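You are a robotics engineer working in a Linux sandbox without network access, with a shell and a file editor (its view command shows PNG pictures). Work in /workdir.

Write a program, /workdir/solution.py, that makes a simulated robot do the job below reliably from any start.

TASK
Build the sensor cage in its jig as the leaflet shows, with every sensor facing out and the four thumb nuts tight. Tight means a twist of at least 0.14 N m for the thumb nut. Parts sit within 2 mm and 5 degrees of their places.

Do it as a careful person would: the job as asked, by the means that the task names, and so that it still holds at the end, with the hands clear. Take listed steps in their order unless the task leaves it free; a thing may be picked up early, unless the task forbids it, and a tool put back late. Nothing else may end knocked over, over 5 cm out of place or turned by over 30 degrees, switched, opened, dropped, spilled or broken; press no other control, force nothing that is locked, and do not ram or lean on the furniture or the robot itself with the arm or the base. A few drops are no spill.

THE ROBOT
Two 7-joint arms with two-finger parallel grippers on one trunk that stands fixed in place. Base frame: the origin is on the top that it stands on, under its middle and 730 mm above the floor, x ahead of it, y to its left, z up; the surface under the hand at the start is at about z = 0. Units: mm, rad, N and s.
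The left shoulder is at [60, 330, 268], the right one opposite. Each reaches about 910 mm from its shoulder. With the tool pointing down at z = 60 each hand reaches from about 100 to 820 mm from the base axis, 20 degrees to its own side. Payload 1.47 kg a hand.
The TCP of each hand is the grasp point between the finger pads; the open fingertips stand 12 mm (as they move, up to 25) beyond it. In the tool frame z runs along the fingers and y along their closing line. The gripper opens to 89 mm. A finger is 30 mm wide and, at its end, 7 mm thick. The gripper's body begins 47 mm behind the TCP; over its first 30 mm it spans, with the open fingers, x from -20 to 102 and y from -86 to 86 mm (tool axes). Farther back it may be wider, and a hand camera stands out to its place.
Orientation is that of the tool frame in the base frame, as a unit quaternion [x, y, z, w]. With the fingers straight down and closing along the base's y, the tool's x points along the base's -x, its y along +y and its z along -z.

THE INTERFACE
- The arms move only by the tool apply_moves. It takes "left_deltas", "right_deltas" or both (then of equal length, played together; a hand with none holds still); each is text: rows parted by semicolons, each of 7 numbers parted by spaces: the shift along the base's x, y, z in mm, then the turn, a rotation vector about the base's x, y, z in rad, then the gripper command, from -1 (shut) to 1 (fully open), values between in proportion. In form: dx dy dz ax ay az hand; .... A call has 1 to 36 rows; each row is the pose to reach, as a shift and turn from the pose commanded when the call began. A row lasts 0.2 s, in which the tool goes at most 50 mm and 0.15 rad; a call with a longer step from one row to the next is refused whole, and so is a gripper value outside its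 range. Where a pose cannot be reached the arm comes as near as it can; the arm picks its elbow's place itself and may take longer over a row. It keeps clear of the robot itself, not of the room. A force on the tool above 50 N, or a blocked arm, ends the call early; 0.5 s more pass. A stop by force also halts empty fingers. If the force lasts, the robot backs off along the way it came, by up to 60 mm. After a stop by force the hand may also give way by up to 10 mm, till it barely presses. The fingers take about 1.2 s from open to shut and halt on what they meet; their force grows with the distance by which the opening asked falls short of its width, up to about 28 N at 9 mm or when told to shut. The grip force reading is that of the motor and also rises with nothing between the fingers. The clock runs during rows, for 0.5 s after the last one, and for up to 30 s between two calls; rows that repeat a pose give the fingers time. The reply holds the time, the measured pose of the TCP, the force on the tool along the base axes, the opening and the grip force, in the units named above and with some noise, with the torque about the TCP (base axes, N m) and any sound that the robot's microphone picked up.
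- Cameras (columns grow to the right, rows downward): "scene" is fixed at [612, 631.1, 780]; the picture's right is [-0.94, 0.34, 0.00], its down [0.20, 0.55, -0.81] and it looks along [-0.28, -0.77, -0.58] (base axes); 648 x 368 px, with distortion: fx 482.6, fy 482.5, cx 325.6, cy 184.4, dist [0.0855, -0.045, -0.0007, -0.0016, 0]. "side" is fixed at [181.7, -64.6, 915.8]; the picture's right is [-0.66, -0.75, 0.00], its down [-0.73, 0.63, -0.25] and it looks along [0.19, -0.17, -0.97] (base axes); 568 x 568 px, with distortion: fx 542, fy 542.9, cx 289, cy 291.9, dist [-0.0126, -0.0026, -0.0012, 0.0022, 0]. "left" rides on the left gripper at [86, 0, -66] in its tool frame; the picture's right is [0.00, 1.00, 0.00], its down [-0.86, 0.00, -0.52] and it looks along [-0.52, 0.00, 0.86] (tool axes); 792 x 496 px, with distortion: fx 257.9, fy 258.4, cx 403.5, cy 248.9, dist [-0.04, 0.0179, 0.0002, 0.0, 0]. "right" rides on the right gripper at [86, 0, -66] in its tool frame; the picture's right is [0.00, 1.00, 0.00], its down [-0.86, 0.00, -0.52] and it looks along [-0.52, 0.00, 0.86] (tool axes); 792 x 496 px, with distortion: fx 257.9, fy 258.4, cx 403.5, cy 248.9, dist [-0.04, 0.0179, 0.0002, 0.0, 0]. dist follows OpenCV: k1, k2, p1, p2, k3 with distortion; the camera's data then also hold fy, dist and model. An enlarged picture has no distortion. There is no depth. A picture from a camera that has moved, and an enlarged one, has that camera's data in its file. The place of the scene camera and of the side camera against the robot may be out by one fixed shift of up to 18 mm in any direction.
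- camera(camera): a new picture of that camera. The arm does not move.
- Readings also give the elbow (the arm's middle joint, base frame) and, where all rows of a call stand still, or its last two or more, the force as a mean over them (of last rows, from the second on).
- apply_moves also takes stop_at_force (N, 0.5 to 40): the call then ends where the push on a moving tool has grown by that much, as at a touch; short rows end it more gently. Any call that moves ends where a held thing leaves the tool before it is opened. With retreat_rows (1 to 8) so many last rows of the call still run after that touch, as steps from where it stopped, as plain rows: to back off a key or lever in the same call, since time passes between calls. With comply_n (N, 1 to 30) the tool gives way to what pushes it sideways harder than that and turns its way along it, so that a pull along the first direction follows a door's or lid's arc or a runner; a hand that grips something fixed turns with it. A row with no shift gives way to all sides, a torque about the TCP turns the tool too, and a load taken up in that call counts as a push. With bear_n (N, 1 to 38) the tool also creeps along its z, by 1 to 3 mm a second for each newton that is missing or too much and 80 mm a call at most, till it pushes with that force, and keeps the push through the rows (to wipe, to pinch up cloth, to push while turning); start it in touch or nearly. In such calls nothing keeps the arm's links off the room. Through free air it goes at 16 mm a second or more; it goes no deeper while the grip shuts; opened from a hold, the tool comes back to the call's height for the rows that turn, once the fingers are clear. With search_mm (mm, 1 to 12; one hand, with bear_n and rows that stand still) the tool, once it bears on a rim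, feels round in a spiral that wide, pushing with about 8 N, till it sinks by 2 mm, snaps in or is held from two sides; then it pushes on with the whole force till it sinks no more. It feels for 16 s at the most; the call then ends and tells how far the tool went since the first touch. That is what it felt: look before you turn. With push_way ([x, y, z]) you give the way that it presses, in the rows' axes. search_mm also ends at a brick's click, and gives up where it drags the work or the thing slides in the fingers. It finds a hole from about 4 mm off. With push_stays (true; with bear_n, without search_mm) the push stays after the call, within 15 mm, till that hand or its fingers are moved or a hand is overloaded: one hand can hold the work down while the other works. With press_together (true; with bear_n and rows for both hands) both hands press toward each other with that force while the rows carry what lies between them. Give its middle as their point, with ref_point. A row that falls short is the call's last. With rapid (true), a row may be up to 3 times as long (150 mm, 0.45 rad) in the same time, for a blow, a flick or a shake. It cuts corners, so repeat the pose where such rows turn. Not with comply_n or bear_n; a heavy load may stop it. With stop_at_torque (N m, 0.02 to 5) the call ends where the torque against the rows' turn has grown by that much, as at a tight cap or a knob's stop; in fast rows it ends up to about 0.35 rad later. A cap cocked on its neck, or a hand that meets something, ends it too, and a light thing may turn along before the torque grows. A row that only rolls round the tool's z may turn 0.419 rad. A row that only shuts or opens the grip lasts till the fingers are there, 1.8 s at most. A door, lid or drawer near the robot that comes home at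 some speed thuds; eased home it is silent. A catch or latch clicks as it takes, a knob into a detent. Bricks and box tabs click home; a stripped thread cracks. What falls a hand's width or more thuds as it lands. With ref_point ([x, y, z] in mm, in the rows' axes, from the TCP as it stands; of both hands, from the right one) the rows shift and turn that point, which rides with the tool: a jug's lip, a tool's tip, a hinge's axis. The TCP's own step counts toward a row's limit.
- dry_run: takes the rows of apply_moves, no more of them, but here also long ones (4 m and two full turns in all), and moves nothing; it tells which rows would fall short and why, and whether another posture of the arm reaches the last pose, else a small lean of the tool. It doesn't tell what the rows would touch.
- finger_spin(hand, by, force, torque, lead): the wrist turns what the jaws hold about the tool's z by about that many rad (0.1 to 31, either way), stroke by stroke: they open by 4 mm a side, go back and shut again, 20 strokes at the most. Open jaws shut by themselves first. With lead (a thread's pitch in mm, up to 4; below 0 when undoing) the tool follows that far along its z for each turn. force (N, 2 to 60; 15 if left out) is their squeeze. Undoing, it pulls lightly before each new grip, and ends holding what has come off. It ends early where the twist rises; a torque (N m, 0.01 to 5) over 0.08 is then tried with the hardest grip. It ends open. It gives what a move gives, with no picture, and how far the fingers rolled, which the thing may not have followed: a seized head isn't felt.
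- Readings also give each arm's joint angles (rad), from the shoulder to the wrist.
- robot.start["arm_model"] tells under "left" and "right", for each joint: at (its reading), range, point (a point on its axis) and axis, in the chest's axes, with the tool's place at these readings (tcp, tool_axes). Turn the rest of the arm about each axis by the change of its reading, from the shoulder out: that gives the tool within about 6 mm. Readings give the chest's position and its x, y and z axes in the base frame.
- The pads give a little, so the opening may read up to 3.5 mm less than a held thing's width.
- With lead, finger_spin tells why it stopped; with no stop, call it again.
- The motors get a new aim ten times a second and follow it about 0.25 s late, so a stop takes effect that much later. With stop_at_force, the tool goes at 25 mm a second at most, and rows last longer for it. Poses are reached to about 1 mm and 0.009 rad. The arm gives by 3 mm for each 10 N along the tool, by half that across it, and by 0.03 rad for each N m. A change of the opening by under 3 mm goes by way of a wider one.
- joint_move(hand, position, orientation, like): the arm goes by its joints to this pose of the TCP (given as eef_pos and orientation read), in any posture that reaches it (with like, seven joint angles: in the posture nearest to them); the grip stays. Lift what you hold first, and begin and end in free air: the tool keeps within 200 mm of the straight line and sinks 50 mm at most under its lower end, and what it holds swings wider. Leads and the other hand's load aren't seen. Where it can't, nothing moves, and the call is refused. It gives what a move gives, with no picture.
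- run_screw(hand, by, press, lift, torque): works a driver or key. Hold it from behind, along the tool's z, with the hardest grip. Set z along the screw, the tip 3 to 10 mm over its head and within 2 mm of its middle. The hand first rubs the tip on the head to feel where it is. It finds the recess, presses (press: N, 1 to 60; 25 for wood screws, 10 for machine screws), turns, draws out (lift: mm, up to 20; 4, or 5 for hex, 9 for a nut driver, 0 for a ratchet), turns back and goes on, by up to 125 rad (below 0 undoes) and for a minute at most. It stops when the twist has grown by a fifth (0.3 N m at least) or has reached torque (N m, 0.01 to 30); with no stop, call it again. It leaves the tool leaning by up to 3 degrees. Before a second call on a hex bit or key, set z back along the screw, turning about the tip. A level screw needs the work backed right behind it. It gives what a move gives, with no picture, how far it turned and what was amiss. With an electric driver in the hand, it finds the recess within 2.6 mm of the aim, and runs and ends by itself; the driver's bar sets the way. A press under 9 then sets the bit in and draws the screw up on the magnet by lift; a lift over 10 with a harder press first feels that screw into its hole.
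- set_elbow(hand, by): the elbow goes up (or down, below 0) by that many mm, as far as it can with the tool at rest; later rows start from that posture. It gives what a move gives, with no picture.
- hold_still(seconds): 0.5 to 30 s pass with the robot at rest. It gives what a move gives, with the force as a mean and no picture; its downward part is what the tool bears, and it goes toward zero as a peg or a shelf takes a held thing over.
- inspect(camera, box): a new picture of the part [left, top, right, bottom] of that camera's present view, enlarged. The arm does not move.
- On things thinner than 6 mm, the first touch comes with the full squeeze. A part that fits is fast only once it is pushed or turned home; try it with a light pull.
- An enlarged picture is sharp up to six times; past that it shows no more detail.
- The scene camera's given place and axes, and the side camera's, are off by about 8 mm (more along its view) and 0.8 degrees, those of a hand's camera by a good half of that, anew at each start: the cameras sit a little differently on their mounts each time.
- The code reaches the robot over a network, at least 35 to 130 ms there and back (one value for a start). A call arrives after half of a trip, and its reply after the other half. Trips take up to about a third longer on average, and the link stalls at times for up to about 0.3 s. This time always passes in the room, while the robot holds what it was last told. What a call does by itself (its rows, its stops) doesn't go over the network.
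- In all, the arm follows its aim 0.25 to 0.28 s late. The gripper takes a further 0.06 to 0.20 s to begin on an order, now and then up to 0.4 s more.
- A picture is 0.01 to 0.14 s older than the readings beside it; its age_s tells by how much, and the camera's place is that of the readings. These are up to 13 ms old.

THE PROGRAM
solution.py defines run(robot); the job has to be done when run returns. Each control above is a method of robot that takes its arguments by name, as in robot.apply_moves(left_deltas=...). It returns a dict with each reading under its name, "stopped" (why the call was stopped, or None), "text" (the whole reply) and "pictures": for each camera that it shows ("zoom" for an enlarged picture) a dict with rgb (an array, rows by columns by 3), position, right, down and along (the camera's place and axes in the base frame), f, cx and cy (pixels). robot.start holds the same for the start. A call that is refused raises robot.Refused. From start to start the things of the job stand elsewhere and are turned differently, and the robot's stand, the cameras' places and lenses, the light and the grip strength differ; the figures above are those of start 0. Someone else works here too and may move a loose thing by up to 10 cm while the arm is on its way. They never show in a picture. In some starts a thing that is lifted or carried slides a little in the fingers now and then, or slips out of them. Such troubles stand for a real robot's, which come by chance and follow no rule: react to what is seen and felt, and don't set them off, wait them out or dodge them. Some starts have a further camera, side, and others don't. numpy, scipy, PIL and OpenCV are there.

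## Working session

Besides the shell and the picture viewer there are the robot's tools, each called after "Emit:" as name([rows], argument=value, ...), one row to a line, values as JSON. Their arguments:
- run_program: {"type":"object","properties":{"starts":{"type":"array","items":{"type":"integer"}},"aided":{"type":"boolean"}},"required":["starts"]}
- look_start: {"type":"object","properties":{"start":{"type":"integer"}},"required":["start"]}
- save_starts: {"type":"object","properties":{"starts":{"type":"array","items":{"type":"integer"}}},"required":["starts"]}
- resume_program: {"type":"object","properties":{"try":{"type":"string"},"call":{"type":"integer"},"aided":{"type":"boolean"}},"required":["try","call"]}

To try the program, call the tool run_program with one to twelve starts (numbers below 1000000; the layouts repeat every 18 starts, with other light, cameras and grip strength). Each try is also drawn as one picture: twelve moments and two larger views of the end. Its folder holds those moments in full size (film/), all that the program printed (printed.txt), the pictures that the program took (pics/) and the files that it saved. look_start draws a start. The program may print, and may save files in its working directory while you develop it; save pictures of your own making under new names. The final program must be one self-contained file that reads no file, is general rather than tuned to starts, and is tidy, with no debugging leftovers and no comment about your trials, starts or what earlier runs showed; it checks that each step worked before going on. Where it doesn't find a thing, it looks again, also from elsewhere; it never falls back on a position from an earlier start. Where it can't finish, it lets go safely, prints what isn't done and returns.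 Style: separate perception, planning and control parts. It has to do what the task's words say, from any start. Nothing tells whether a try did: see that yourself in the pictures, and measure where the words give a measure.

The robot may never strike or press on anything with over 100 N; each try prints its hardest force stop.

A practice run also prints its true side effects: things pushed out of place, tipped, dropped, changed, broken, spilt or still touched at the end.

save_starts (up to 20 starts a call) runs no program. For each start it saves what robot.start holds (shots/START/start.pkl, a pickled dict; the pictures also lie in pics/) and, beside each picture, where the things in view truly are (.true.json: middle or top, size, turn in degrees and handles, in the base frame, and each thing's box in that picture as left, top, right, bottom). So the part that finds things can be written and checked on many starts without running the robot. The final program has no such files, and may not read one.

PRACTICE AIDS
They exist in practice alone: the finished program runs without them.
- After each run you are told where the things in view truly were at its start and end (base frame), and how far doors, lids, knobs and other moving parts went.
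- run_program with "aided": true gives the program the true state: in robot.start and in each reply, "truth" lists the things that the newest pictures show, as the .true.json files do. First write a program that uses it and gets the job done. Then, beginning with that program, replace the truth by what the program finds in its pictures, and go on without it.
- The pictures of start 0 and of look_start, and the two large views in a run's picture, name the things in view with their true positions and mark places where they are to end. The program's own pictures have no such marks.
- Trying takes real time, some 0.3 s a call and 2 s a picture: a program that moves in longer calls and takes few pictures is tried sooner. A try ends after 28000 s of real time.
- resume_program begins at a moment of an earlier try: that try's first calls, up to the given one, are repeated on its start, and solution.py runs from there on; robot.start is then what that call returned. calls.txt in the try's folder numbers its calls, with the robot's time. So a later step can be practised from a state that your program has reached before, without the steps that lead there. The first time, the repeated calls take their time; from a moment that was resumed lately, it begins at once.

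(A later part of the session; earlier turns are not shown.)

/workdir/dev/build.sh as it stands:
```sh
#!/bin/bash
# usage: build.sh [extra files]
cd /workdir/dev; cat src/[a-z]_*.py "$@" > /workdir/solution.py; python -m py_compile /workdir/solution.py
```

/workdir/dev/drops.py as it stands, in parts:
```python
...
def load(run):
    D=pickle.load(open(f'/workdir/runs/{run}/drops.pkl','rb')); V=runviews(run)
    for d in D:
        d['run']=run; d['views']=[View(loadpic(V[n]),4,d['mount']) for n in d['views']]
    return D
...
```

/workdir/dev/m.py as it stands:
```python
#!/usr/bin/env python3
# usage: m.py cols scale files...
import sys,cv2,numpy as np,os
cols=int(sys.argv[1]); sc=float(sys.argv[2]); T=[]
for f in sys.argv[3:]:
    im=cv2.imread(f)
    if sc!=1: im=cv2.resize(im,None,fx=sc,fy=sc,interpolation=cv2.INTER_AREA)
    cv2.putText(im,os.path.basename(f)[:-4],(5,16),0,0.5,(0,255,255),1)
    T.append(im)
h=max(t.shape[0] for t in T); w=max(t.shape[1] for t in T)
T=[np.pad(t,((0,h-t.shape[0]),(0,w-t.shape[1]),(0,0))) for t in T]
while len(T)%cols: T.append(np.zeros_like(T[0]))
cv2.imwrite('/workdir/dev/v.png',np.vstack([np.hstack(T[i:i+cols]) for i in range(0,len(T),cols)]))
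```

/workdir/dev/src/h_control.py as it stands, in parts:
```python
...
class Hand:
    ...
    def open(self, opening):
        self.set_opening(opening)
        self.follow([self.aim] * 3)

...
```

View /workdir/dev/v.png

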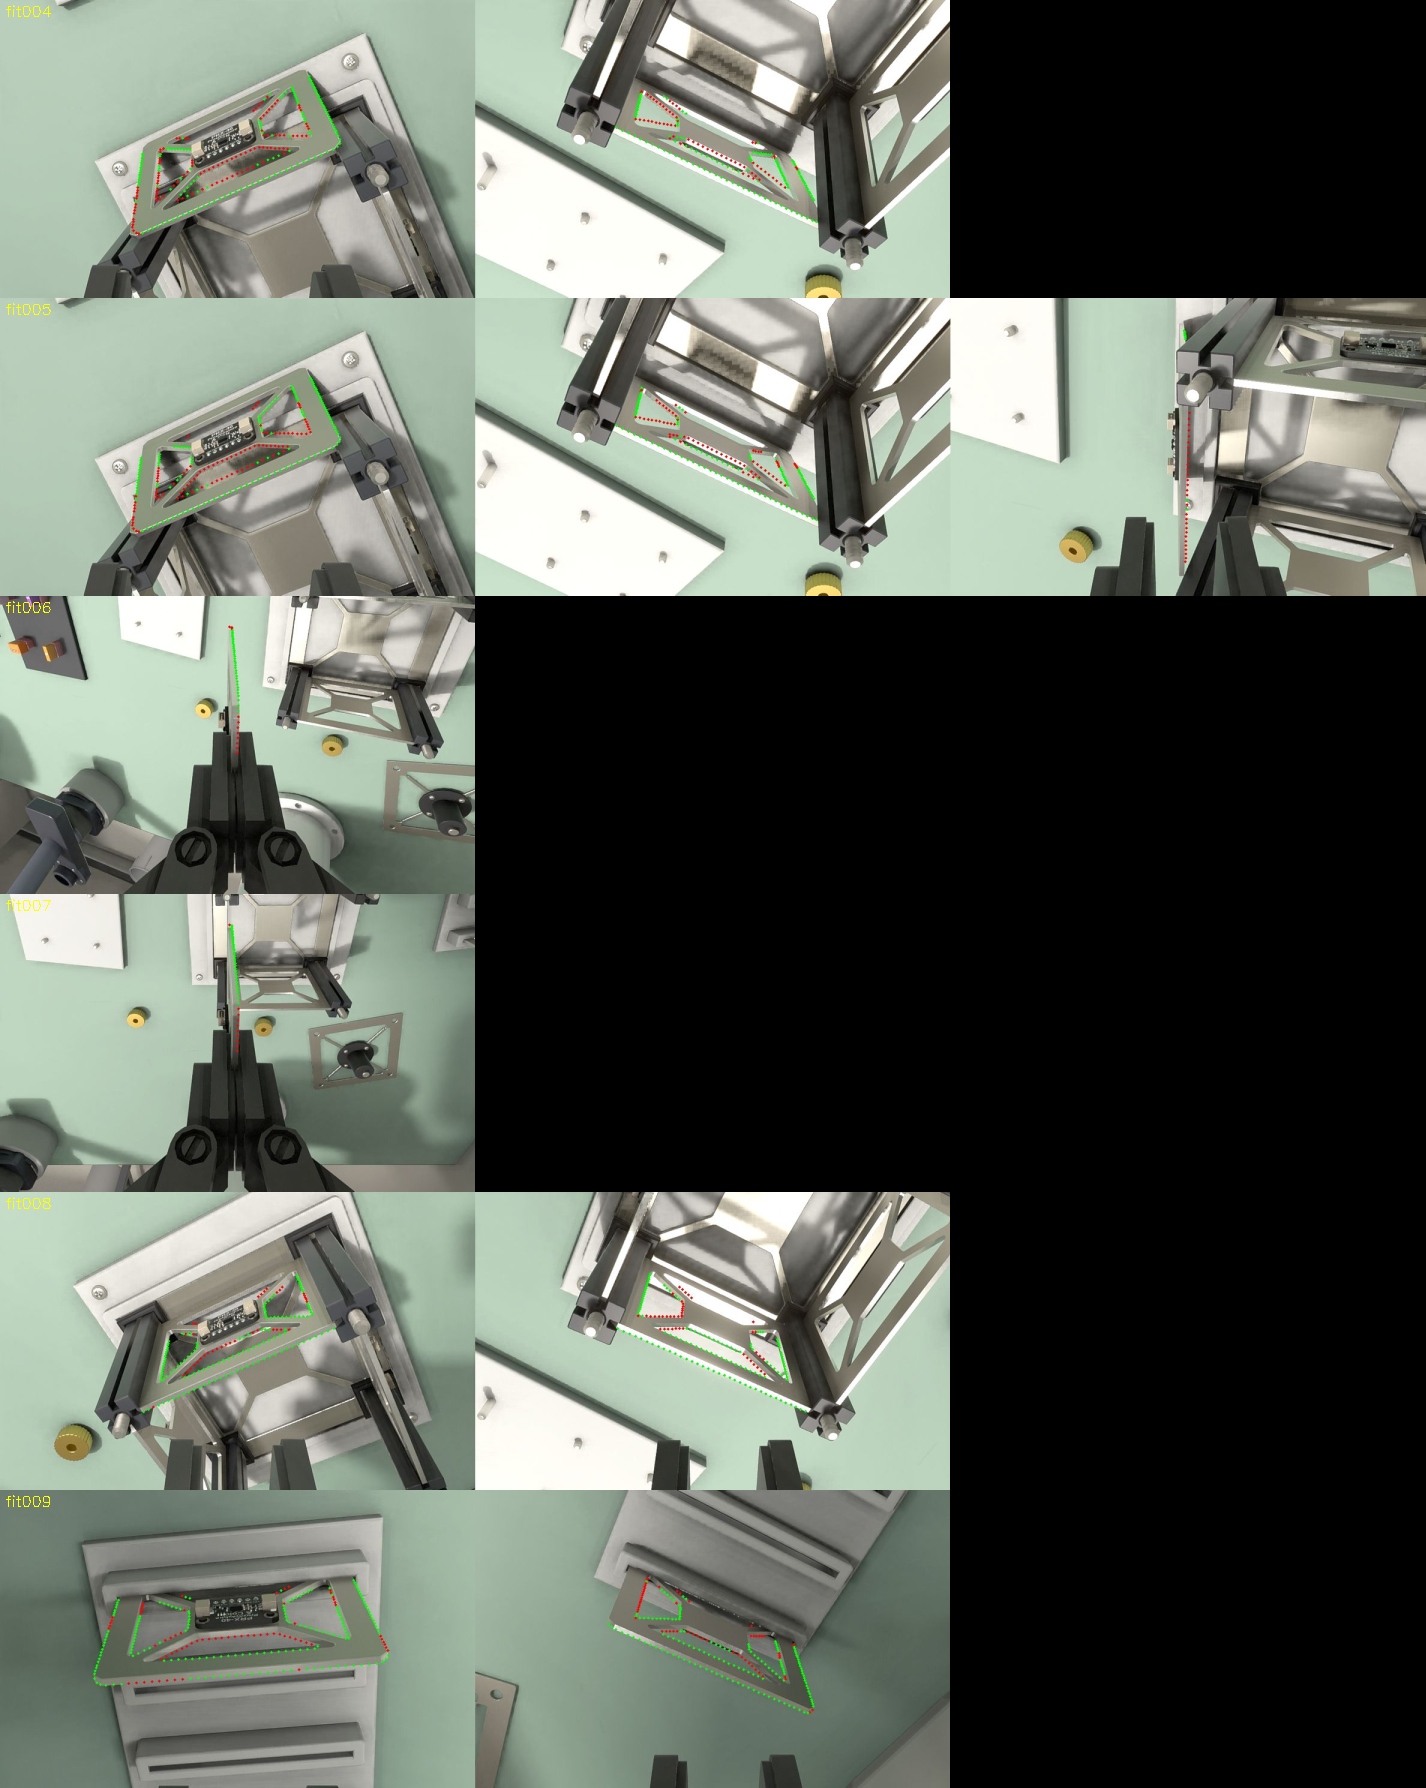

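```bash
cd /workdir; ls runs/002_start4/pics runs/003_start4/pics runs/004_start4/pics | head -60 | tr '\n' ' '; grep -l -i leaflet dev/*.py; python - <<'E'
import json
for t in json.load(open('/workdir/shots/4/pics/000_scene.true.json')) if 0 else []: pass
import glob
for f in glob.glob('/workdir/shots/4/pics/*.true.json'):
    d=json.load(open(f)); d=d if isinstance(d,list) else d.get('things',d)
    for t in d:
        if 'leaflet' in str(t.get('name','')): print(f,t)
E
```

```text
runs/002_start4/pics: 000_left.json 000_left.png 000_right.json 000_right.png 000_scene.json 000_scene.png 000_side.json 000_side.png 004_right.json 004_right.png 005_zoom.json 005_zoom.png 006_zoom.json 006_zoom.png 007_zoom.json 007_zoom.png 008_zoom.json 008_zoom.png 009_zoom.json 009_zoom.png  runs/003_start4/pics: 000_left.json 000_left.png 000_right.json 000_right.png 000_scene.json 000_scene.png 000_side.json 000_side.png 004_right.json 004_right.png 005_zoom.json 005_zoom.png 006_zoom.json 006_zoom.png 007_zoom.json 007_zoom.png 008_zoom.json 008_zoom.png 010_right.json 010_right.png 011_zoom.json 011_zoom.png 012_zoom.json 012_zoom.png 013_zoom.json 013_zoom.png 015_right.json 015_right.png 016_zoom.json 016_zoom.png 017_zoom.json 017_zoom.png 018_zoom.json 018_zoom.png 021_right.json 021_right.png 022_zoom.json 
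```

```bash
cd /workdir/dev; python m.py 4 0.5 ../runs/002_start4/pics/00[4-9]*.png ../runs/003_start4/pics/00[4-8]*.png
```

```text
(no output)
```

View /workdir/dev/v.png

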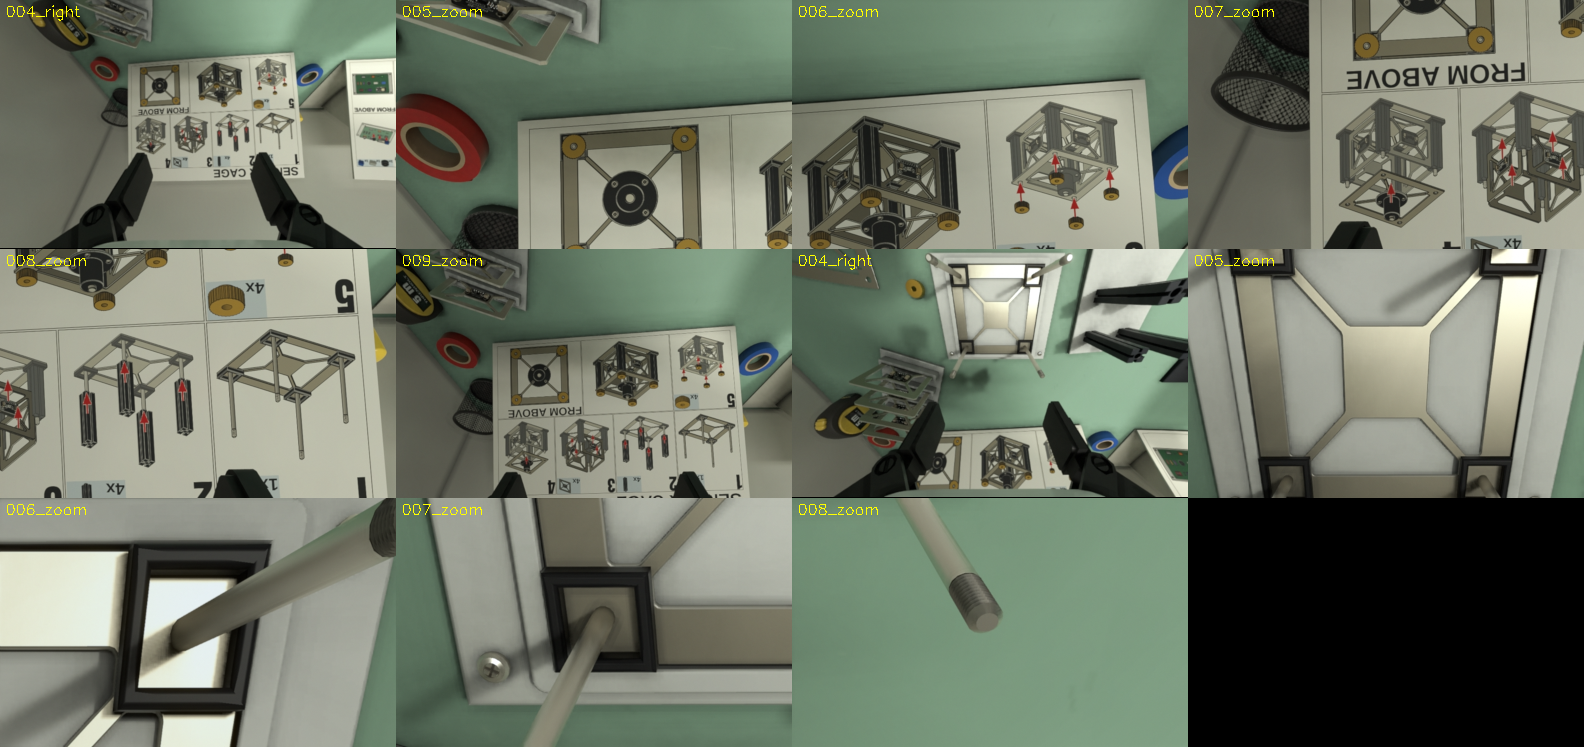

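```bash
cd /workdir/dev; export OMP_NUM_THREADS=1; (for s in 0 1 2 3 4 5 6 7 8; do python fake.py $s; done > /tmp/new_a.txt 2>&1 & for s in 9 10 11 12 13 14 15 16 17; do python fake.py $s; done > /tmp/new_b.txt 2>&1; wait); diff <(cat /tmp/old_a.txt /tmp/old_b.txt | sed 's/ [0-9]*s$//') <(cat /tmp/new_a.txt /tmp/new_b.txt| sed 's/ [0-9]*s$//'); ./build.sh dbg.py
```

```text
1c1
< 0 | 1.4 1.4 1.8 2.4 | 1.0 2.6 6.5 9.2 | 6.1L | 2.2 1.9 2.8 6.8
---
> 0 | 1.4 1.4 1.8 2.4 | 1.0 2.6 6.5 9.2 | 6.1L | 2.2 1.9 2.8 6.9
8c8
< 7 | 1.5 1.3 1.8 1.9h | 1.2 2.4 5.7 6.7 | 4.3L | 6.4 2.7 5.0L 2.7
---
> 7 | 1.5 1.3 1.8 1.9h | 1.2 2.4 5.7 6.7 | 4.3L | 6.5 2.7 5.0L 2.7
11,14c11,14
< 10 | 1.1 1.3 2.5 2.3 | 1.7 3.7 7.1 10.3 | 5.4L | 2.2 2.7 7.6LL 8.0
< 11 | 1.7 2.1 3.6L 3.8L | 2.6 6.2 7.3 8.1 | 7.3LL | 2.0 2.8 4.2L 4.4L
< 12 | 1.3 1.6 3.6L 3.8L | 4.7 8.3L 9.2L 10.7 | 6.9LL | 2.2 3.1 4.3L 7.1LL
< 13 | 3.3L 3.4L 4.9L 4.7L | 2.2 6.8L 9.4LL 13.6L | 4.6Lhh | 2.5 9.0LLhh 3.2 5.4L
---
> 10 | 1.1 1.3 2.5 2.3 | 1.7 3.7 7.1 10.3 | 5.4L | 2.2 2.7 7.6LL 8.1
> 11 | 1.7 2.1 3.8 4.4L | 2.6 6.2 7.2 8.1 | 7.3LL | 2.0 2.8 4.2L 4.4L
> 12 | 1.3 1.6 3.8 4.7L | 4.8 8.2L 9.2L 10.7 | 6.9LL | 2.2 3.1 4.3L 7.1LL
> 13 | 3.3L 3.4L 5.6L 5.4L | 2.2 6.8L 9.4LL 13.6L | 4.6Lhh | 2.5 9.0LLhh 3.2 5.4L
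```

Emit:
run_program(starts=[193,157,180,181,182,183,187,188,190,191,192,197])

```text
start 193: the program ran to its end; ended at 1986 s after 741 calls; force stops 0; side effects: none; picture: runs/027_start193/film.png
truly, at the start (base frame, mm): corner post middle [220.0, -169.0, 46.0], turned -71.0 degrees; sensor panel middle [332.0, -472.0, 41.0], turned -96.0 degrees; corner post middle [235.0, -214.0, 46.0], turned -71.0 degrees; sensor panel middle [368.0, -476.0, 41.0], turned -96.0 degrees; corner post middle [269.0, -152.0, 46.0], turned -71.0 degrees; sensor panel middle [404.0, -480.0, 41.0], turned -96.0 degrees; corner post middle [284.0, -198.0, 46.0], turned -71.0 degrees; sensor panel middle [440.0, -484.0, 41.0], turned -96.0 degrees; slip ring panel middle [6.0, -526.0, 17.0], turned -130.0 degrees; thumb nut middle [366.0, -350.0, 6.0], turned -20.0 degrees; thumb nut middle [31.0, -238.0, 6.0], turned -100.0 degrees; thumb nut middle [427.0, -224.0, 6.0], turned 168.0 degrees; thumb nut middle [362.0, -188.0, 6.0], turned -126.0 degrees; insulating tape middle [536.0, -70.0, 10.0], turned 165.0 degrees; glue stick middle [636.0, -70.0, 49.0], turned -70.0 degrees; motor driver module middle [307.0, -12.0, 21.0], turned 0.0 degrees
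truly, at the end (base frame, mm): corner post middle [280.0, -394.0, 48.0], turned -90.0 degrees; sensor panel middle [190.0, -350.0, 50.0], turned -90.0 degrees; corner post middle [280.0, -306.0, 48.0], turned -90.0 degrees; sensor panel middle [236.0, -396.0, 50.0], turned 0.0 degrees; corner post middle [192.0, -305.0, 48.0], turned -90.0 degrees; sensor panel middle [237.0, -303.0, 50.0], turned 180.0 degrees; corner post middle [192.0, -394.0, 48.0], turned -90.0 degrees; sensor panel middle [283.0, -350.0, 50.0], turned 90.0 degrees; slip ring panel middle [237.0, -350.0, 103.0], turned 0.0 degrees; thumb nut middle [280.0, -394.0, 94.0], turned -53.0 degrees; thumb nut middle [192.0, -306.0, 97.0], turned 64.0 degrees; thumb nut middle [280.0, -306.0, 94.0], turned 134.0 degrees; thumb nut middle [362.0, -188.0, 6.0], turned -126.0 degrees; cage base middle [236.0, -350.0, 52.0], turned -90.0 degrees; cage leaflet middle [593.0, -338.0, 133.0], turned -91.0 degrees; panel rack middle [388.0, -478.0, 10.0], turned -96.0 degrees
Trouble with a thumb nut: it does not come tight.
Trouble with a thumb nut: the arm found no way there.
Trouble with a thumb nut: it does not come tight.
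Trouble with a thumb nut: the arm found no way there.
Trouble with a thumb nut: it does not come tight.
Trouble with a thumb nut: the arm found no way there.
Trouble with a thumb nut: it does not come tight.
Trouble with a thumb nut: it does not come tight.
Not finished: a thumb nut could not be fitted. Still to be fitted: 0 x corner post, 0 x sensor panel, 0 x slip ring panel, 2 x thumb nut.
real 2427 s; cpu 419 troubles 9

start 157: the program ran to its end; ended at 4175 s after 1057 calls; force stops 0; side effects: none; picture: runs/027_start157/film.png
truly, at the start (base frame, mm): corner post middle [220.0, -169.0, 46.0], turned -71.0 degrees; sensor panel middle [332.0, -472.0, 41.0], turned -96.0 degrees; corner post middle [235.0, -214.0, 46.0], turned -71.0 degrees; sensor panel middle [368.0, -476.0, 41.0], turned -96.0 degrees; corner post middle [269.0, -152.0, 46.0], turned -71.0 degrees; sensor panel middle [404.0, -480.0, 41.0], turned -96.0 degrees; corner post middle [284.0, -198.0, 46.0], turned -71.0 degrees; sensor panel middle [440.0, -484.0, 41.0], turned -96.0 degrees; slip ring panel middle [6.0, -526.0, 17.0], turned -130.0 degrees; thumb nut middle [366.0, -350.0, 6.0], turned -20.0 degrees; thumb nut middle [31.0, -238.0, 6.0], turned -100.0 degrees; thumb nut middle [427.0, -224.0, 6.0], turned 168.0 degrees; thumb nut middle [362.0, -188.0, 6.0], turned -126.0 degrees; motor driver module middle [307.0, -12.0, 21.0], turned 0.0 degrees; gyro module middle [307.0, 42.0, 15.0], turned -90.0 degrees; purple blade fuse middle [241.0, -12.0, 19.0], turned -90.0 degrees
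truly, at the end (base frame, mm): corner post middle [280.0, -394.0, 48.0], turned -90.0 degrees; sensor panel middle [190.0, -349.0, 50.0], turned -90.0 degrees; corner post middle [280.0, -305.0, 48.0], turned -90.0 degrees; sensor panel middle [236.0, -396.0, 50.0], turned 0.0 degrees; corner post middle [192.0, -306.0, 48.0], turned -90.0 degrees; sensor panel middle [237.0, -303.0, 50.0], turned -180.0 degrees; corner post middle [192.0, -394.0, 48.0], turned -90.0 degrees; sensor panel middle [283.0, -349.0, 50.0], turned 90.0 degrees; slip ring panel middle [236.0, -350.0, 103.0], turned 0.0 degrees; thumb nut middle [280.0, -394.0, 94.0], turned -94.0 degrees; thumb nut middle [192.0, -306.0, 97.0], turned 155.0 degrees; thumb nut middle [280.0, -306.0, 94.0], turned 123.0 degrees; thumb nut middle [192.0, -394.0, 94.0], turned 140.0 degrees; cage base middle [236.0, -350.0, 52.0], turned -90.0 degrees; cage leaflet middle [593.0, -338.0, 133.0], turned -91.0 degrees; panel rack middle [388.0, -478.0, 10.0], turned -97.0 degrees
Trouble with a thumb nut: it does not come tight.
Trouble with a thumb nut: it does not come tight.
Trouble with a thumb nut: it does not come tight.
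Trouble with a thumb nut: it does not come tight.
Trouble with a thumb nut: the arm found no way there.
Trouble with a thumb nut: it does not come tight.
Trouble with a thumb nut: it does not come tight.
Trouble with a thumb nut: the arm found no way there.
Trouble with a thumb nut: the arm found no way there.
Trouble with a thumb nut: it does not come tight.
Trouble with a thumb nut: the arm found no way there.
Not finished: a thumb nut could not be fitted. Still to be fitted: 0 x corner post, 0 x sensor panel, 0 x slip ring panel, 1 x thumb nut.
real 4775 s; cpu 673 troubles 12

start 180: the program ran to its end; ended at 2011 s after 661 calls; force stops 0; side effects: none; picture: runs/027_start180/film.png
truly, at the start (base frame, mm): corner post middle [353.0, -24.0, 46.0], turned -93.0 degrees; sensor panel middle [433.0, -389.0, 41.0], turned -103.0 degrees; corner post middle [350.0, -72.0, 46.0], turned -93.0 degrees; sensor panel middle [468.0, -397.0, 41.0], turned -103.0 degrees; corner post middle [405.0, -27.0, 46.0], turned -93.0 degrees; sensor panel middle [503.0, -405.0, 41.0], turned -103.0 degrees; corner post middle [402.0, -75.0, 46.0], turned -93.0 degrees; sensor panel middle [538.0, -413.0, 41.0], turned -103.0 degrees; slip ring panel middle [168.0, -457.0, 17.0], turned 148.0 degrees; thumb nut middle [303.0, -63.0, 15.0], turned -73.0 degrees; thumb nut middle [482.0, -214.0, 6.0], turned -40.0 degrees; thumb nut middle [309.0, -406.0, 6.0], turned -105.0 degrees; thumb nut middle [240.0, -229.0, 6.0], turned 71.0 degrees; motor driver module middle [407.0, 88.0, 21.0], turned 0.0 degrees; peg board middle [330.0, -47.0, 12.0], turned -93.0 degrees; tape measure middle [516.0, -535.0, 33.0], turned -170.0 degrees
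truly, at the end (base frame, mm): corner post middle [292.0, -293.0, 48.0], turned -90.0 degrees; sensor panel middle [337.0, -296.0, 50.0], turned -1.0 degrees; corner post middle [292.0, -206.0, 48.0], turned -89.0 degrees; sensor panel middle [337.0, -203.0, 50.0], turned 180.0 degrees; corner post middle [380.0, -294.0, 48.0], turned -90.0 degrees; sensor panel middle [290.0, -249.0, 50.0], turned -90.0 degrees; corner post middle [381.0, -206.0, 48.0], turned -91.0 degrees; sensor panel middle [383.0, -251.0, 50.0], turned 90.0 degrees; slip ring panel middle [337.0, -249.0, 103.0], turned 180.0 degrees; thumb nut middle [292.0, -294.0, 94.0], turned -156.0 degrees; thumb nut middle [380.0, -206.0, 94.0], turned -58.0 degrees; thumb nut middle [380.0, -294.0, 94.0], turned -123.0 degrees; thumb nut middle [292.0, -206.0, 94.0], turned 37.0 degrees; cage base middle [336.0, -250.0, 52.0], turned -90.0 degrees; peg board middle [330.0, -47.0, 12.0], turned -93.0 degrees; voltage regulator middle [341.0, 142.0, 20.0], turned 0.0 degrees
The cage is built and its four thumb nuts are tight.
real 2401 s; cpu 169 troubles 0

start 181: the program ran to its end; ended at 2011 s after 675 calls; force stops 0; side effects: none; picture: runs/027_start181/film.png
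truly, at the start (base frame, mm): corner post middle [446.0, 41.0, 46.0], turned -100.0 degrees; sensor panel middle [268.0, -352.0, 41.0], turned -102.0 degrees; corner post middle [438.0, -6.0, 46.0], turned -100.0 degrees; sensor panel middle [303.0, -359.0, 41.0], turned -102.0 degrees; corner post middle [498.0, 32.0, 46.0], turned -100.0 degrees; sensor panel middle [338.0, -367.0, 41.0], turned -102.0 degrees; corner post middle [489.0, -15.0, 46.0], turned -100.0 degrees; sensor panel middle [373.0, -374.0, 41.0], turned -102.0 degrees; slip ring panel middle [160.0, -117.0, 17.0], turned -127.0 degrees; thumb nut middle [491.0, -134.0, 6.0], turned -54.0 degrees; thumb nut middle [401.0, -244.0, 6.0], turned 123.0 degrees; thumb nut middle [107.0, -6.0, 6.0], turned -5.0 degrees; thumb nut middle [196.0, 3.0, 6.0], turned -80.0 degrees; panel rack middle [324.0, -364.0, 10.0], turned -102.0 degrees; tape measure middle [516.0, -435.0, 33.0], turned -170.0 degrees; cage base middle [336.0, -150.0, 52.0], turned -90.0 degrees
truly, at the end (base frame, mm): corner post middle [380.0, -194.0, 48.0], turned -90.0 degrees; sensor panel middle [335.0, -196.0, 50.0], turned 0.0 degrees; corner post middle [380.0, -106.0, 48.0], turned -90.0 degrees; sensor panel middle [336.0, -104.0, 50.0], turned 180.0 degrees; corner post middle [292.0, -194.0, 48.0], turned -90.0 degrees; sensor panel middle [382.0, -151.0, 50.0], turned 90.0 degrees; corner post middle [292.0, -106.0, 48.0], turned -88.0 degrees; sensor panel middle [289.0, -150.0, 50.0], turned -90.0 degrees; slip ring panel middle [336.0, -150.0, 103.0], turned 180.0 degrees; thumb nut middle [380.0, -106.0, 94.0], turned -65.0 degrees; thumb nut middle [380.0, -194.0, 94.0], turned 89.0 degrees; thumb nut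 middle [292.0, -106.0, 94.0], turned -61.0 degrees; thumb nut middle [292.0, -194.0, 94.0], turned -136.0 degrees; cage base middle [336.0, -150.0, 52.0], turned -90.0 degrees; voltage regulator middle [341.0, 242.0, 20.0], turned 0.0 degrees; gyro module middle [407.0, 242.0, 15.0], turned -90.0 degrees
The cage is built and its four thumb nuts are tight.
real 2498 s; cpu 169 troubles 0

start 182: the program ran to its end; ended at 2109 s after 699 calls; force stops 0; side effects: none; picture: runs/027_start182/film.png
truly, at the start (base frame, mm): corner post middle [386.0, 80.0, 46.0], turned -92.0 degrees; sensor panel middle [286.0, -360.0, 41.0], turned -105.0 degrees; corner post middle [384.0, 32.0, 46.0], turned -92.0 degrees; sensor panel middle [321.0, -369.0, 41.0], turned -105.0 degrees; corner post middle [438.0, 77.0, 46.0], turned -92.0 degrees; sensor panel middle [356.0, -378.0, 41.0], turned -105.0 degrees; corner post middle [436.0, 29.0, 46.0], turned -92.0 degrees; sensor panel middle [390.0, -388.0, 41.0], turned -105.0 degrees; slip ring panel middle [185.0, -357.0, 17.0], turned 173.0 degrees; thumb nut middle [266.0, 23.0, 14.0], turned -105.0 degrees; thumb nut middle [468.0, -102.0, 6.0], turned 115.0 degrees; thumb nut middle [445.0, -29.0, 6.0], turned -85.0 degrees; thumb nut middle [475.0, -277.0, 6.0], turned -133.0 degrees; insulating tape middle [636.0, 130.0, 10.0], turned 165.0 degrees; cage leaflet middle [688.0, -152.0, 133.0], turned -87.0 degrees; tape measure middle [516.0, -435.0, 33.0], turned -170.0 degrees
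truly, at the end (base frame, mm): corner post middle [380.0, -194.0, 48.0], turned -90.0 degrees; sensor panel middle [336.0, -196.0, 50.0], turned 0.0 degrees; corner post middle [292.0, -106.0, 48.0], turned -89.0 degrees; sensor panel middle [336.0, -103.0, 50.0], turned -180.0 degrees; corner post middle [292.0, -194.0, 48.0], turned -90.0 degrees; sensor panel middle [383.0, -149.0, 50.0], turned 90.0 degrees; corner post middle [380.0, -106.0, 48.0], turned -90.0 degrees; sensor panel middle [290.0, -150.0, 50.0], turned -90.0 degrees; slip ring panel middle [336.0, -150.0, 103.0], turned -179.0 degrees; thumb nut middle [292.0, -194.0, 94.0], turned 173.0 degrees; thumb nut middle [380.0, -106.0, 94.0], turned 86.0 degrees; thumb nut middle [292.0, -106.0, 94.0], turned -120.0 degrees; thumb nut middle [380.0, -194.0, 94.0], turned -142.0 degrees; cage base middle [336.0, -150.0, 52.0], turned -90.0 degrees; voltage regulator middle [341.0, 242.0, 20.0], turned 0.0 degrees; gyro module middle [407.0, 242.0, 15.0], turned -90.0 degrees
A thumb nut slipped out of the fingers.
The cage is built and its four thumb nuts are tight.
real 2545 s; cpu 211 troubles 1

start 183: the program ran to its end; ended at 2237 s after 760 calls; force stops 0; side effects: none; picture: runs/027_start183/film.png
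truly, at the start (base frame, mm): corner post middle [358.0, 49.0, 46.0], turned -90.0 degrees; sensor panel middle [305.0, -405.0, 41.0], turned -64.0 degrees; corner post middle [358.0, 1.0, 46.0], turned -90.0 degrees; sensor panel middle [337.0, -389.0, 41.0], turned -64.0 degrees; corner post middle [410.0, 49.0, 46.0], turned -90.0 degrees; sensor panel middle [369.0, -373.0, 41.0], turned -64.0 degrees; corner post middle [410.0, 1.0, 46.0], turned -90.0 degrees; sensor panel middle [402.0, -358.0, 41.0], turned -64.0 degrees; slip ring panel middle [478.0, -172.0, 17.0], turned -158.0 degrees; thumb nut middle [181.0, -30.0, 6.0], turned -53.0 degrees; thumb nut middle [217.0, -150.0, 6.0], turned -177.0 degrees; thumb nut middle [258.0, 1.0, 14.0], turned 171.0 degrees; thumb nut middle [476.0, 51.0, 6.0], turned -92.0 degrees; motor driver module middle [407.0, 188.0, 21.0], turned 0.0 degrees; insulating tape middle [636.0, 130.0, 10.0], turned 165.0 degrees; peg board middle [336.0, 25.0, 12.0], turned -90.0 degrees
truly, at the end (base frame, mm): corner post middle [292.0, -107.0, 48.0], turned -90.0 degrees; sensor panel middle [336.0, -197.0, 50.0], turned 0.0 degrees; corner post middle [292.0, -195.0, 48.0], turned -90.0 degrees; sensor panel middle [336.0, -104.0, 50.0], turned -180.0 degrees; corner post middle [379.0, -195.0, 48.0], turned -90.0 degrees; sensor panel middle [289.0, -150.0, 50.0], turned -90.0 degrees; corner post middle [380.0, -106.0, 48.0], turned -89.0 degrees; sensor panel middle [382.0, -151.0, 50.0], turned 90.0 degrees; slip ring panel middle [336.0, -150.0, 103.0], turned -180.0 degrees; thumb nut middle [380.0, -194.0, 94.0], turned -116.0 degrees; thumb nut middle [292.0, -194.0, 94.0], turned 154.0 degrees; thumb nut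 middle [292.0, -106.0, 94.0], turned 111.0 degrees; thumb nut middle [380.0, -106.0, 94.0], turned -120.0 degrees; cage base middle [336.0, -150.0, 52.0], turned -90.0 degrees; voltage regulator middle [341.0, 242.0, 20.0], turned 0.0 degrees; gyro module middle [407.0, 242.0, 15.0], turned -90.0 degrees
Trouble with a thumb nut: it does not come tight.
A thumb nut slipped out of the fingers.
A thumb nut slipped out of the fingers.
The cage is built and its four thumb nuts are tight.
real 2723 s; cpu 318 troubles 3

start 187: the program ran to its end; ended at 2668 s after 824 calls; force stops 0; side effects: none; picture: runs/027_start187/film.png
truly, at the start (base frame, mm): corner post middle [320.0, 47.0, 46.0], turned -67.0 degrees; sensor panel middle [391.0, -299.0, 41.0], turned -93.0 degrees; corner post middle [339.0, 2.0, 46.0], turned -67.0 degrees; sensor panel middle [427.0, -301.0, 41.0], turned -93.0 degrees; corner post middle [368.0, 67.0, 46.0], turned -67.0 degrees; sensor panel middle [463.0, -303.0, 41.0], turned -93.0 degrees; corner post middle [387.0, 22.0, 46.0], turned -67.0 degrees; sensor panel middle [499.0, -305.0, 41.0], turned -93.0 degrees; slip ring panel middle [269.0, -355.0, 17.0], turned 164.0 degrees; thumb nut middle [233.0, -234.0, 6.0], turned 153.0 degrees; thumb nut middle [170.0, 51.0, 6.0], turned 85.0 degrees; thumb nut middle [161.0, -117.0, 6.0], turned 0.0 degrees; thumb nut middle [451.0, 58.0, 6.0], turned 147.0 degrees; cage leaflet middle [669.0, -144.0, 133.0], turned -85.0 degrees; panel rack middle [448.0, -302.0, 10.0], turned -93.0 degrees; insulating tape middle [636.0, 130.0, 10.0], turned 165.0 degrees
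truly, at the end (base frame, mm): corner post middle [293.0, -106.0, 48.0], turned -91.0 degrees; sensor panel middle [336.0, -196.0, 50.0], turned 0.0 degrees; corner post middle [381.0, -106.0, 48.0], turned 0.0 degrees; sensor panel middle [337.0, -103.0, 50.0], turned 180.0 degrees; corner post middle [292.0, -194.0, 48.0], turned -90.0 degrees; sensor panel middle [290.0, -150.0, 50.0], turned -91.0 degrees; corner post middle [380.0, -194.0, 48.0], turned -91.0 degrees; sensor panel middle [383.0, -150.0, 50.0], turned 90.0 degrees; slip ring panel middle [336.0, -149.0, 103.0], turned 180.0 degrees; thumb nut middle [292.0, -194.0, 94.0], turned 144.0 degrees; thumb nut middle [380.0, -194.0, 94.0], turned 12.0 degrees; thumb nut middle [292.0, -106.0, 94.0], turned -48.0 degrees; thumb nut middle [380.0, -106.0, 94.0], turned 97.0 degrees; cage base middle [336.0, -150.0, 52.0], turned -90.0 degrees; voltage regulator middle [341.0, 242.0, 20.0], turned 0.0 degrees; gyro module middle [407.0, 242.0, 15.0], turned -90.0 degrees
Trouble with a thumb nut: the fingers did not get there.
Trouble with a thumb nut: the fingers did not get there.
Trouble with a thumb nut: it does not come tight.
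Trouble with a thumb nut: it does not come tight.
The cage is built and its four thumb nuts are tight.
real 3083 s; cpu 310 troubles 4

start 188: the program ran to its end; ended at 2150 s after 721 calls; force stops 0; side effects: none; picture: runs/027_start188/film.png
truly, at the start (base frame, mm): corner post middle [420.0, -146.0, 46.0], turned -97.0 degrees; sensor panel middle [327.0, -563.0, 41.0], turned -83.0 degrees; corner post middle [414.0, -194.0, 46.0], turned -97.0 degrees; sensor panel middle [363.0, -558.0, 41.0], turned -83.0 degrees; corner post middle [471.0, -152.0, 46.0], turned -97.0 degrees; sensor panel middle [398.0, -554.0, 41.0], turned -83.0 degrees; corner post middle [466.0, -200.0, 46.0], turned -97.0 degrees; sensor panel middle [434.0, -549.0, 41.0], turned -83.0 degrees; slip ring panel middle [167.0, -468.0, 17.0], turned -167.0 degrees; thumb nut middle [474.0, -303.0, 6.0], turned 66.0 degrees; thumb nut middle [214.0, -350.0, 6.0], turned -106.0 degrees; thumb nut middle [227.0, -208.0, 6.0], turned 157.0 degrees; thumb nut middle [472.0, -258.0, 6.0], turned -152.0 degrees; motor driver module middle [407.0, -12.0, 21.0], turned 0.0 degrees; gyro module middle [407.0, 42.0, 15.0], turned -90.0 degrees; purple blade fuse middle [341.0, -12.0, 19.0], turned -90.0 degrees
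truly, at the end (base frame, mm): corner post middle [291.0, -306.0, 48.0], turned -90.0 degrees; sensor panel middle [336.0, -397.0, 50.0], turned 0.0 degrees; corner post middle [292.0, -395.0, 48.0], turned -90.0 degrees; sensor panel middle [336.0, -304.0, 50.0], turned 180.0 degrees; corner post middle [380.0, -306.0, 48.0], turned -89.0 degrees; sensor panel middle [289.0, -350.0, 50.0], turned -90.0 degrees; corner post middle [380.0, -395.0, 48.0], turned -90.0 degrees; sensor panel middle [382.0, -351.0, 50.0], turned 90.0 degrees; slip ring panel middle [336.0, -350.0, 103.0], turned -90.0 degrees; thumb nut middle [380.0, -306.0, 94.0], turned 13.0 degrees; thumb nut middle [292.0, -394.0, 94.0], turned -83.0 degrees; thumb nut middle [292.0, -306.0, 94.0], turned 92.0 degrees; thumb nut middle [380.0, -394.0, 94.0], turned 169.0 degrees; cage base middle [336.0, -350.0, 52.0], turned -90.0 degrees; kitting plate middle [341.0, 405.0, 8.0], turned -90.0 degrees; peg board middle [394.0, -167.0, 12.0], turned -96.0 degrees
A sensor panel slipped out of the fingers.
A sensor panel slipped out of the fingers.
The cage is built and its four thumb nuts are tight.
real 2737 s; cpu 327 troubles 2

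start 190: the program ran to its end; ended at 1973 s after 653 calls; force stops 0; side effects: none; picture: runs/027_start190/film.png
truly, at the start (base frame, mm): corner post middle [462.0, -183.0, 46.0], turned -90.0 degrees; sensor panel middle [413.0, -530.0, 41.0], turned -94.0 degrees; corner post middle [461.0, -231.0, 46.0], turned -90.0 degrees; sensor panel middle [449.0, -532.0, 41.0], turned -94.0 degrees; corner post middle [514.0, -183.0, 46.0], turned -90.0 degrees; sensor panel middle [485.0, -534.0, 41.0], turned -94.0 degrees; corner post middle [513.0, -231.0, 46.0], turned -90.0 degrees; sensor panel middle [521.0, -537.0, 41.0], turned -94.0 degrees; slip ring panel middle [145.0, -462.0, 17.0], turned -130.0 degrees; thumb nut middle [288.0, -487.0, 6.0], turned -178.0 degrees; thumb nut middle [520.0, -56.0, 6.0], turned 80.0 degrees; thumb nut middle [189.0, -314.0, 6.0], turned 100.0 degrees; thumb nut middle [252.0, -398.0, 6.0], turned 24.0 degrees; motor driver module middle [407.0, -12.0, 21.0], turned 0.0 degrees; purple blade fuse middle [341.0, -12.0, 19.0], turned -90.0 degrees; voltage regulator middle [341.0, 42.0, 20.0], turned 0.0 degrees
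truly, at the end (base frame, mm): corner post middle [380.0, -394.0, 48.0], turned -90.0 degrees; sensor panel middle [335.0, -397.0, 50.0], turned 0.0 degrees; corner post middle [291.0, -394.0, 48.0], turned -90.0 degrees; sensor panel middle [336.0, -304.0, 50.0], turned 180.0 degrees; corner post middle [380.0, -307.0, 48.0], turned -90.0 degrees; sensor panel middle [289.0, -350.0, 50.0], turned -90.0 degrees; corner post middle [292.0, -306.0, 48.0], turned -90.0 degrees; sensor panel middle [382.0, -351.0, 50.0], turned 90.0 degrees; slip ring panel middle [336.0, -351.0, 103.0], turned -90.0 degrees; thumb nut middle [292.0, -394.0, 94.0], turned 174.0 degrees; thumb nut middle [380.0, -306.0, 94.0], turned 12.0 degrees; thumb nut middle [292.0, -306.0, 94.0], turned 45.0 degrees; thumb nut middle [380.0, -394.0, 94.0], turned 60.0 degrees; cage base middle [336.0, -350.0, 52.0], turned -90.0 degrees; red blade fuse middle [368.0, 378.0, 19.0], turned 0.0 degrees; round buzzer middle [314.0, 378.0, 19.0], turned -90.0 degrees
The cage is built and its four thumb nuts are tight.
real 2424 s; cpu 170 troubles 0

start 191: the program ran to its end; ended at 878 s after 489 calls; force stops 0; side effects: none; picture: runs/027_start191/film.png
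truly, at the start (base frame, mm): corner post middle [204.0, -104.0, 46.0], turned -67.0 degrees; sensor panel middle [282.0, -508.0, 41.0], turned -86.0 degrees; corner post middle [223.0, -149.0, 46.0], turned -67.0 degrees; sensor panel middle [318.0, -506.0, 41.0], turned -86.0 degrees; corner post middle [252.0, -84.0, 46.0], turned -67.0 degrees; sensor panel middle [354.0, -504.0, 41.0], turned -86.0 degrees; corner post middle [270.0, -129.0, 46.0], turned -67.0 degrees; sensor panel middle [390.0, -501.0, 41.0], turned -86.0 degrees; slip ring panel middle [99.0, -449.0, 17.0], turned 178.0 degrees; thumb nut middle [349.0, -144.0, 6.0], turned 98.0 degrees; thumb nut middle [388.0, -57.0, 6.0], turned -18.0 degrees; thumb nut middle [398.0, -263.0, 6.0], turned -64.0 degrees; thumb nut middle [364.0, -416.0, 6.0], turned 121.0 degrees; motor driver module middle [357.0, 38.0, 21.0], turned 0.0 degrees; insulating tape middle [586.0, -20.0, 10.0], turned 165.0 degrees; gyro module middle [357.0, 92.0, 15.0], turned -90.0 degrees
truly, at the end (base frame, mm): corner post middle [330.0, -344.0, 48.0], turned -91.0 degrees; sensor panel middle [286.0, -346.0, 50.0], turned 0.0 degrees; corner post middle [330.0, -256.0, 48.0], turned -90.0 degrees; sensor panel middle [286.0, -254.0, 50.0], turned -180.0 degrees; corner post middle [242.0, -256.0, 48.0], turned -90.0 degrees; sensor panel middle [240.0, -300.0, 50.0], turned -90.0 degrees; corner post middle [242.0, -345.0, 48.0], turned -90.0 degrees; sensor panel middle [332.0, -300.0, 50.0], turned 90.0 degrees; slip ring panel middle [203.0, -458.0, 17.0], turned 45.0 degrees; thumb nut middle [349.0, -144.0, 6.0], turned 98.0 degrees; thumb nut middle [388.0, -57.0, 6.0], turned -18.0 degrees; thumb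 nut middle [398.0, -263.0, 6.0], turned -64.0 degrees; thumb nut middle [364.0, -416.0, 6.0], turned 121.0 degrees; cage base middle [286.0, -300.0, 52.0], turned -90.0 degrees; cage leaflet middle [602.0, -293.0, 133.0], turned -87.0 degrees; panel rack middle [337.0, -505.0, 10.0], turned -86.0 degrees
A slip ring panel slipped out of the fingers.
Trouble with a slip ring panel: it is not where it was expected.
Trouble with a slip ring panel: it is not where it was expected.
Not finished: a slip ring panel could not be fitted. Still to be fitted: 0 x corner post, 0 x sensor panel, 1 x slip ring panel, 4 x thumb nut.
real 1079 s; cpu 192 troubles 4

start 192: the program ran to its end; ended at 2008 s after 662 calls; force stops 0; side effects: none; picture: runs/027_start192/film.png
truly, at the start (base frame, mm): corner post middle [273.0, -108.0, 46.0], turned -93.0 degrees; sensor panel middle [264.0, -545.0, 41.0], turned -88.0 degrees; corner post middle [270.0, -156.0, 46.0], turned -93.0 degrees; sensor panel middle [300.0, -544.0, 41.0], turned -88.0 degrees; corner post middle [324.0, -111.0, 46.0], turned -93.0 degrees; sensor panel middle [336.0, -542.0, 41.0], turned -88.0 degrees; corner post middle [322.0, -159.0, 46.0], turned -93.0 degrees; sensor panel middle [372.0, -541.0, 41.0], turned -88.0 degrees; slip ring panel middle [109.0, -465.0, 17.0], turned 148.0 degrees; thumb nut middle [433.0, -125.0, 6.0], turned -81.0 degrees; thumb nut middle [182.0, -39.0, 6.0], turned -151.0 degrees; thumb nut middle [403.0, -337.0, 6.0], turned -2.0 degrees; thumb nut middle [135.0, -219.0, 6.0], turned 86.0 degrees; motor driver module middle [357.0, 38.0, 21.0], turned 0.0 degrees; tape measure middle [466.0, -585.0, 33.0], turned -170.0 degrees;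 purple blade fuse middle [291.0, 38.0, 19.0], turned -90.0 degrees
truly, at the end (base frame, mm): corner post middle [242.0, -256.0, 48.0], turned -88.0 degrees; sensor panel middle [287.0, -346.0, 50.0], turned 0.0 degrees; corner post middle [242.0, -344.0, 48.0], turned -89.0 degrees; sensor panel middle [286.0, -253.0, 50.0], turned -180.0 degrees; corner post middle [330.0, -256.0, 48.0], turned -91.0 degrees; sensor panel middle [240.0, -299.0, 50.0], turned -90.0 degrees; corner post middle [330.0, -344.0, 48.0], turned -90.0 degrees; sensor panel middle [332.0, -299.0, 50.0], turned 90.0 degrees; slip ring panel middle [286.0, -300.0, 103.0], turned 180.0 degrees; thumb nut middle [330.0, -256.0, 94.0], turned -120.0 degrees; thumb nut middle [242.0, -344.0, 94.0], turned 107.0 degrees; thumb nut middle [330.0, -344.0, 94.0], turned -39.0 degrees; thumb nut middle [242.0, -256.0, 94.0], turned 46.0 degrees; cage base middle [286.0, -300.0, 52.0], turned -90.0 degrees; red blade fuse middle [318.0, 428.0, 19.0], turned 0.0 degrees; round buzzer middle [264.0, 428.0, 19.0], turned -90.0 degrees
The cage is built and its four thumb nuts are tight.
real 2478 s; cpu 177 troubles 0

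start 197: the program ran to its end; ended at 2002 s after 661 calls; force stops 0; side effects: none; picture: runs/027_start197/film.png
truly, at the start (base frame, mm): corner post middle [412.0, -37.0, 46.0], turned -89.0 degrees; sensor panel middle [403.0, -427.0, 41.0], turned -93.0 degrees; corner post middle [413.0, -85.0, 46.0], turned -89.0 degrees; sensor panel middle [439.0, -429.0, 41.0], turned -93.0 degrees; corner post middle [464.0, -36.0, 46.0], turned -89.0 degrees; sensor panel middle [475.0, -431.0, 41.0], turned -93.0 degrees; corner post middle [465.0, -84.0, 46.0], turned -89.0 degrees; sensor panel middle [510.0, -433.0, 41.0], turned -93.0 degrees; slip ring panel middle [169.0, -456.0, 17.0], turned 122.0 degrees; thumb nut middle [444.0, -261.0, 6.0], turned 75.0 degrees; thumb nut middle [246.0, 8.0, 6.0], turned -64.0 degrees; thumb nut middle [192.0, -57.0, 6.0], turned -103.0 degrees; thumb nut middle [519.0, -327.0, 6.0], turned -96.0 degrees; tape measure middle [516.0, -535.0, 33.0], turned -170.0 degrees; panel rack middle [460.0, -430.0, 10.0], turned -93.0 degrees; peg board middle [391.0, -61.0, 12.0], turned -89.0 degrees
truly, at the end (base frame, mm): corner post middle [292.0, -294.0, 48.0], turned -90.0 degrees; sensor panel middle [337.0, -296.0, 50.0], turned 0.0 degrees; corner post middle [292.0, -206.0, 48.0], turned -89.0 degrees; sensor panel middle [336.0, -203.0, 50.0], turned -180.0 degrees; corner post middle [380.0, -294.0, 48.0], turned -90.0 degrees; sensor panel middle [290.0, -249.0, 50.0], turned -90.0 degrees; corner post middle [380.0, -206.0, 48.0], turned -90.0 degrees; sensor panel middle [383.0, -250.0, 50.0], turned 90.0 degrees; slip ring panel middle [336.0, -249.0, 103.0], turned -180.0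 degrees; thumb nut middle [380.0, -206.0, 94.0], turned 60.0 degrees; thumb nut middle [292.0, -206.0, 94.0], turned -125.0 degrees; thumb nut middle [292.0, -294.0, 94.0], turned 176.0 degrees; thumb nut middle [380.0, -294.0, 94.0], turned -133.0 degrees; cage base middle [336.0, -250.0, 52.0], turned -90.0 degrees; peg board middle [391.0, -62.0, 12.0], turned -89.0 degrees; voltage regulator middle [341.0, 142.0, 20.0], turned 0.0 degrees
The cage is built and its four thumb nuts are tight.
real 2431 s; cpu 164 troubles 0
```

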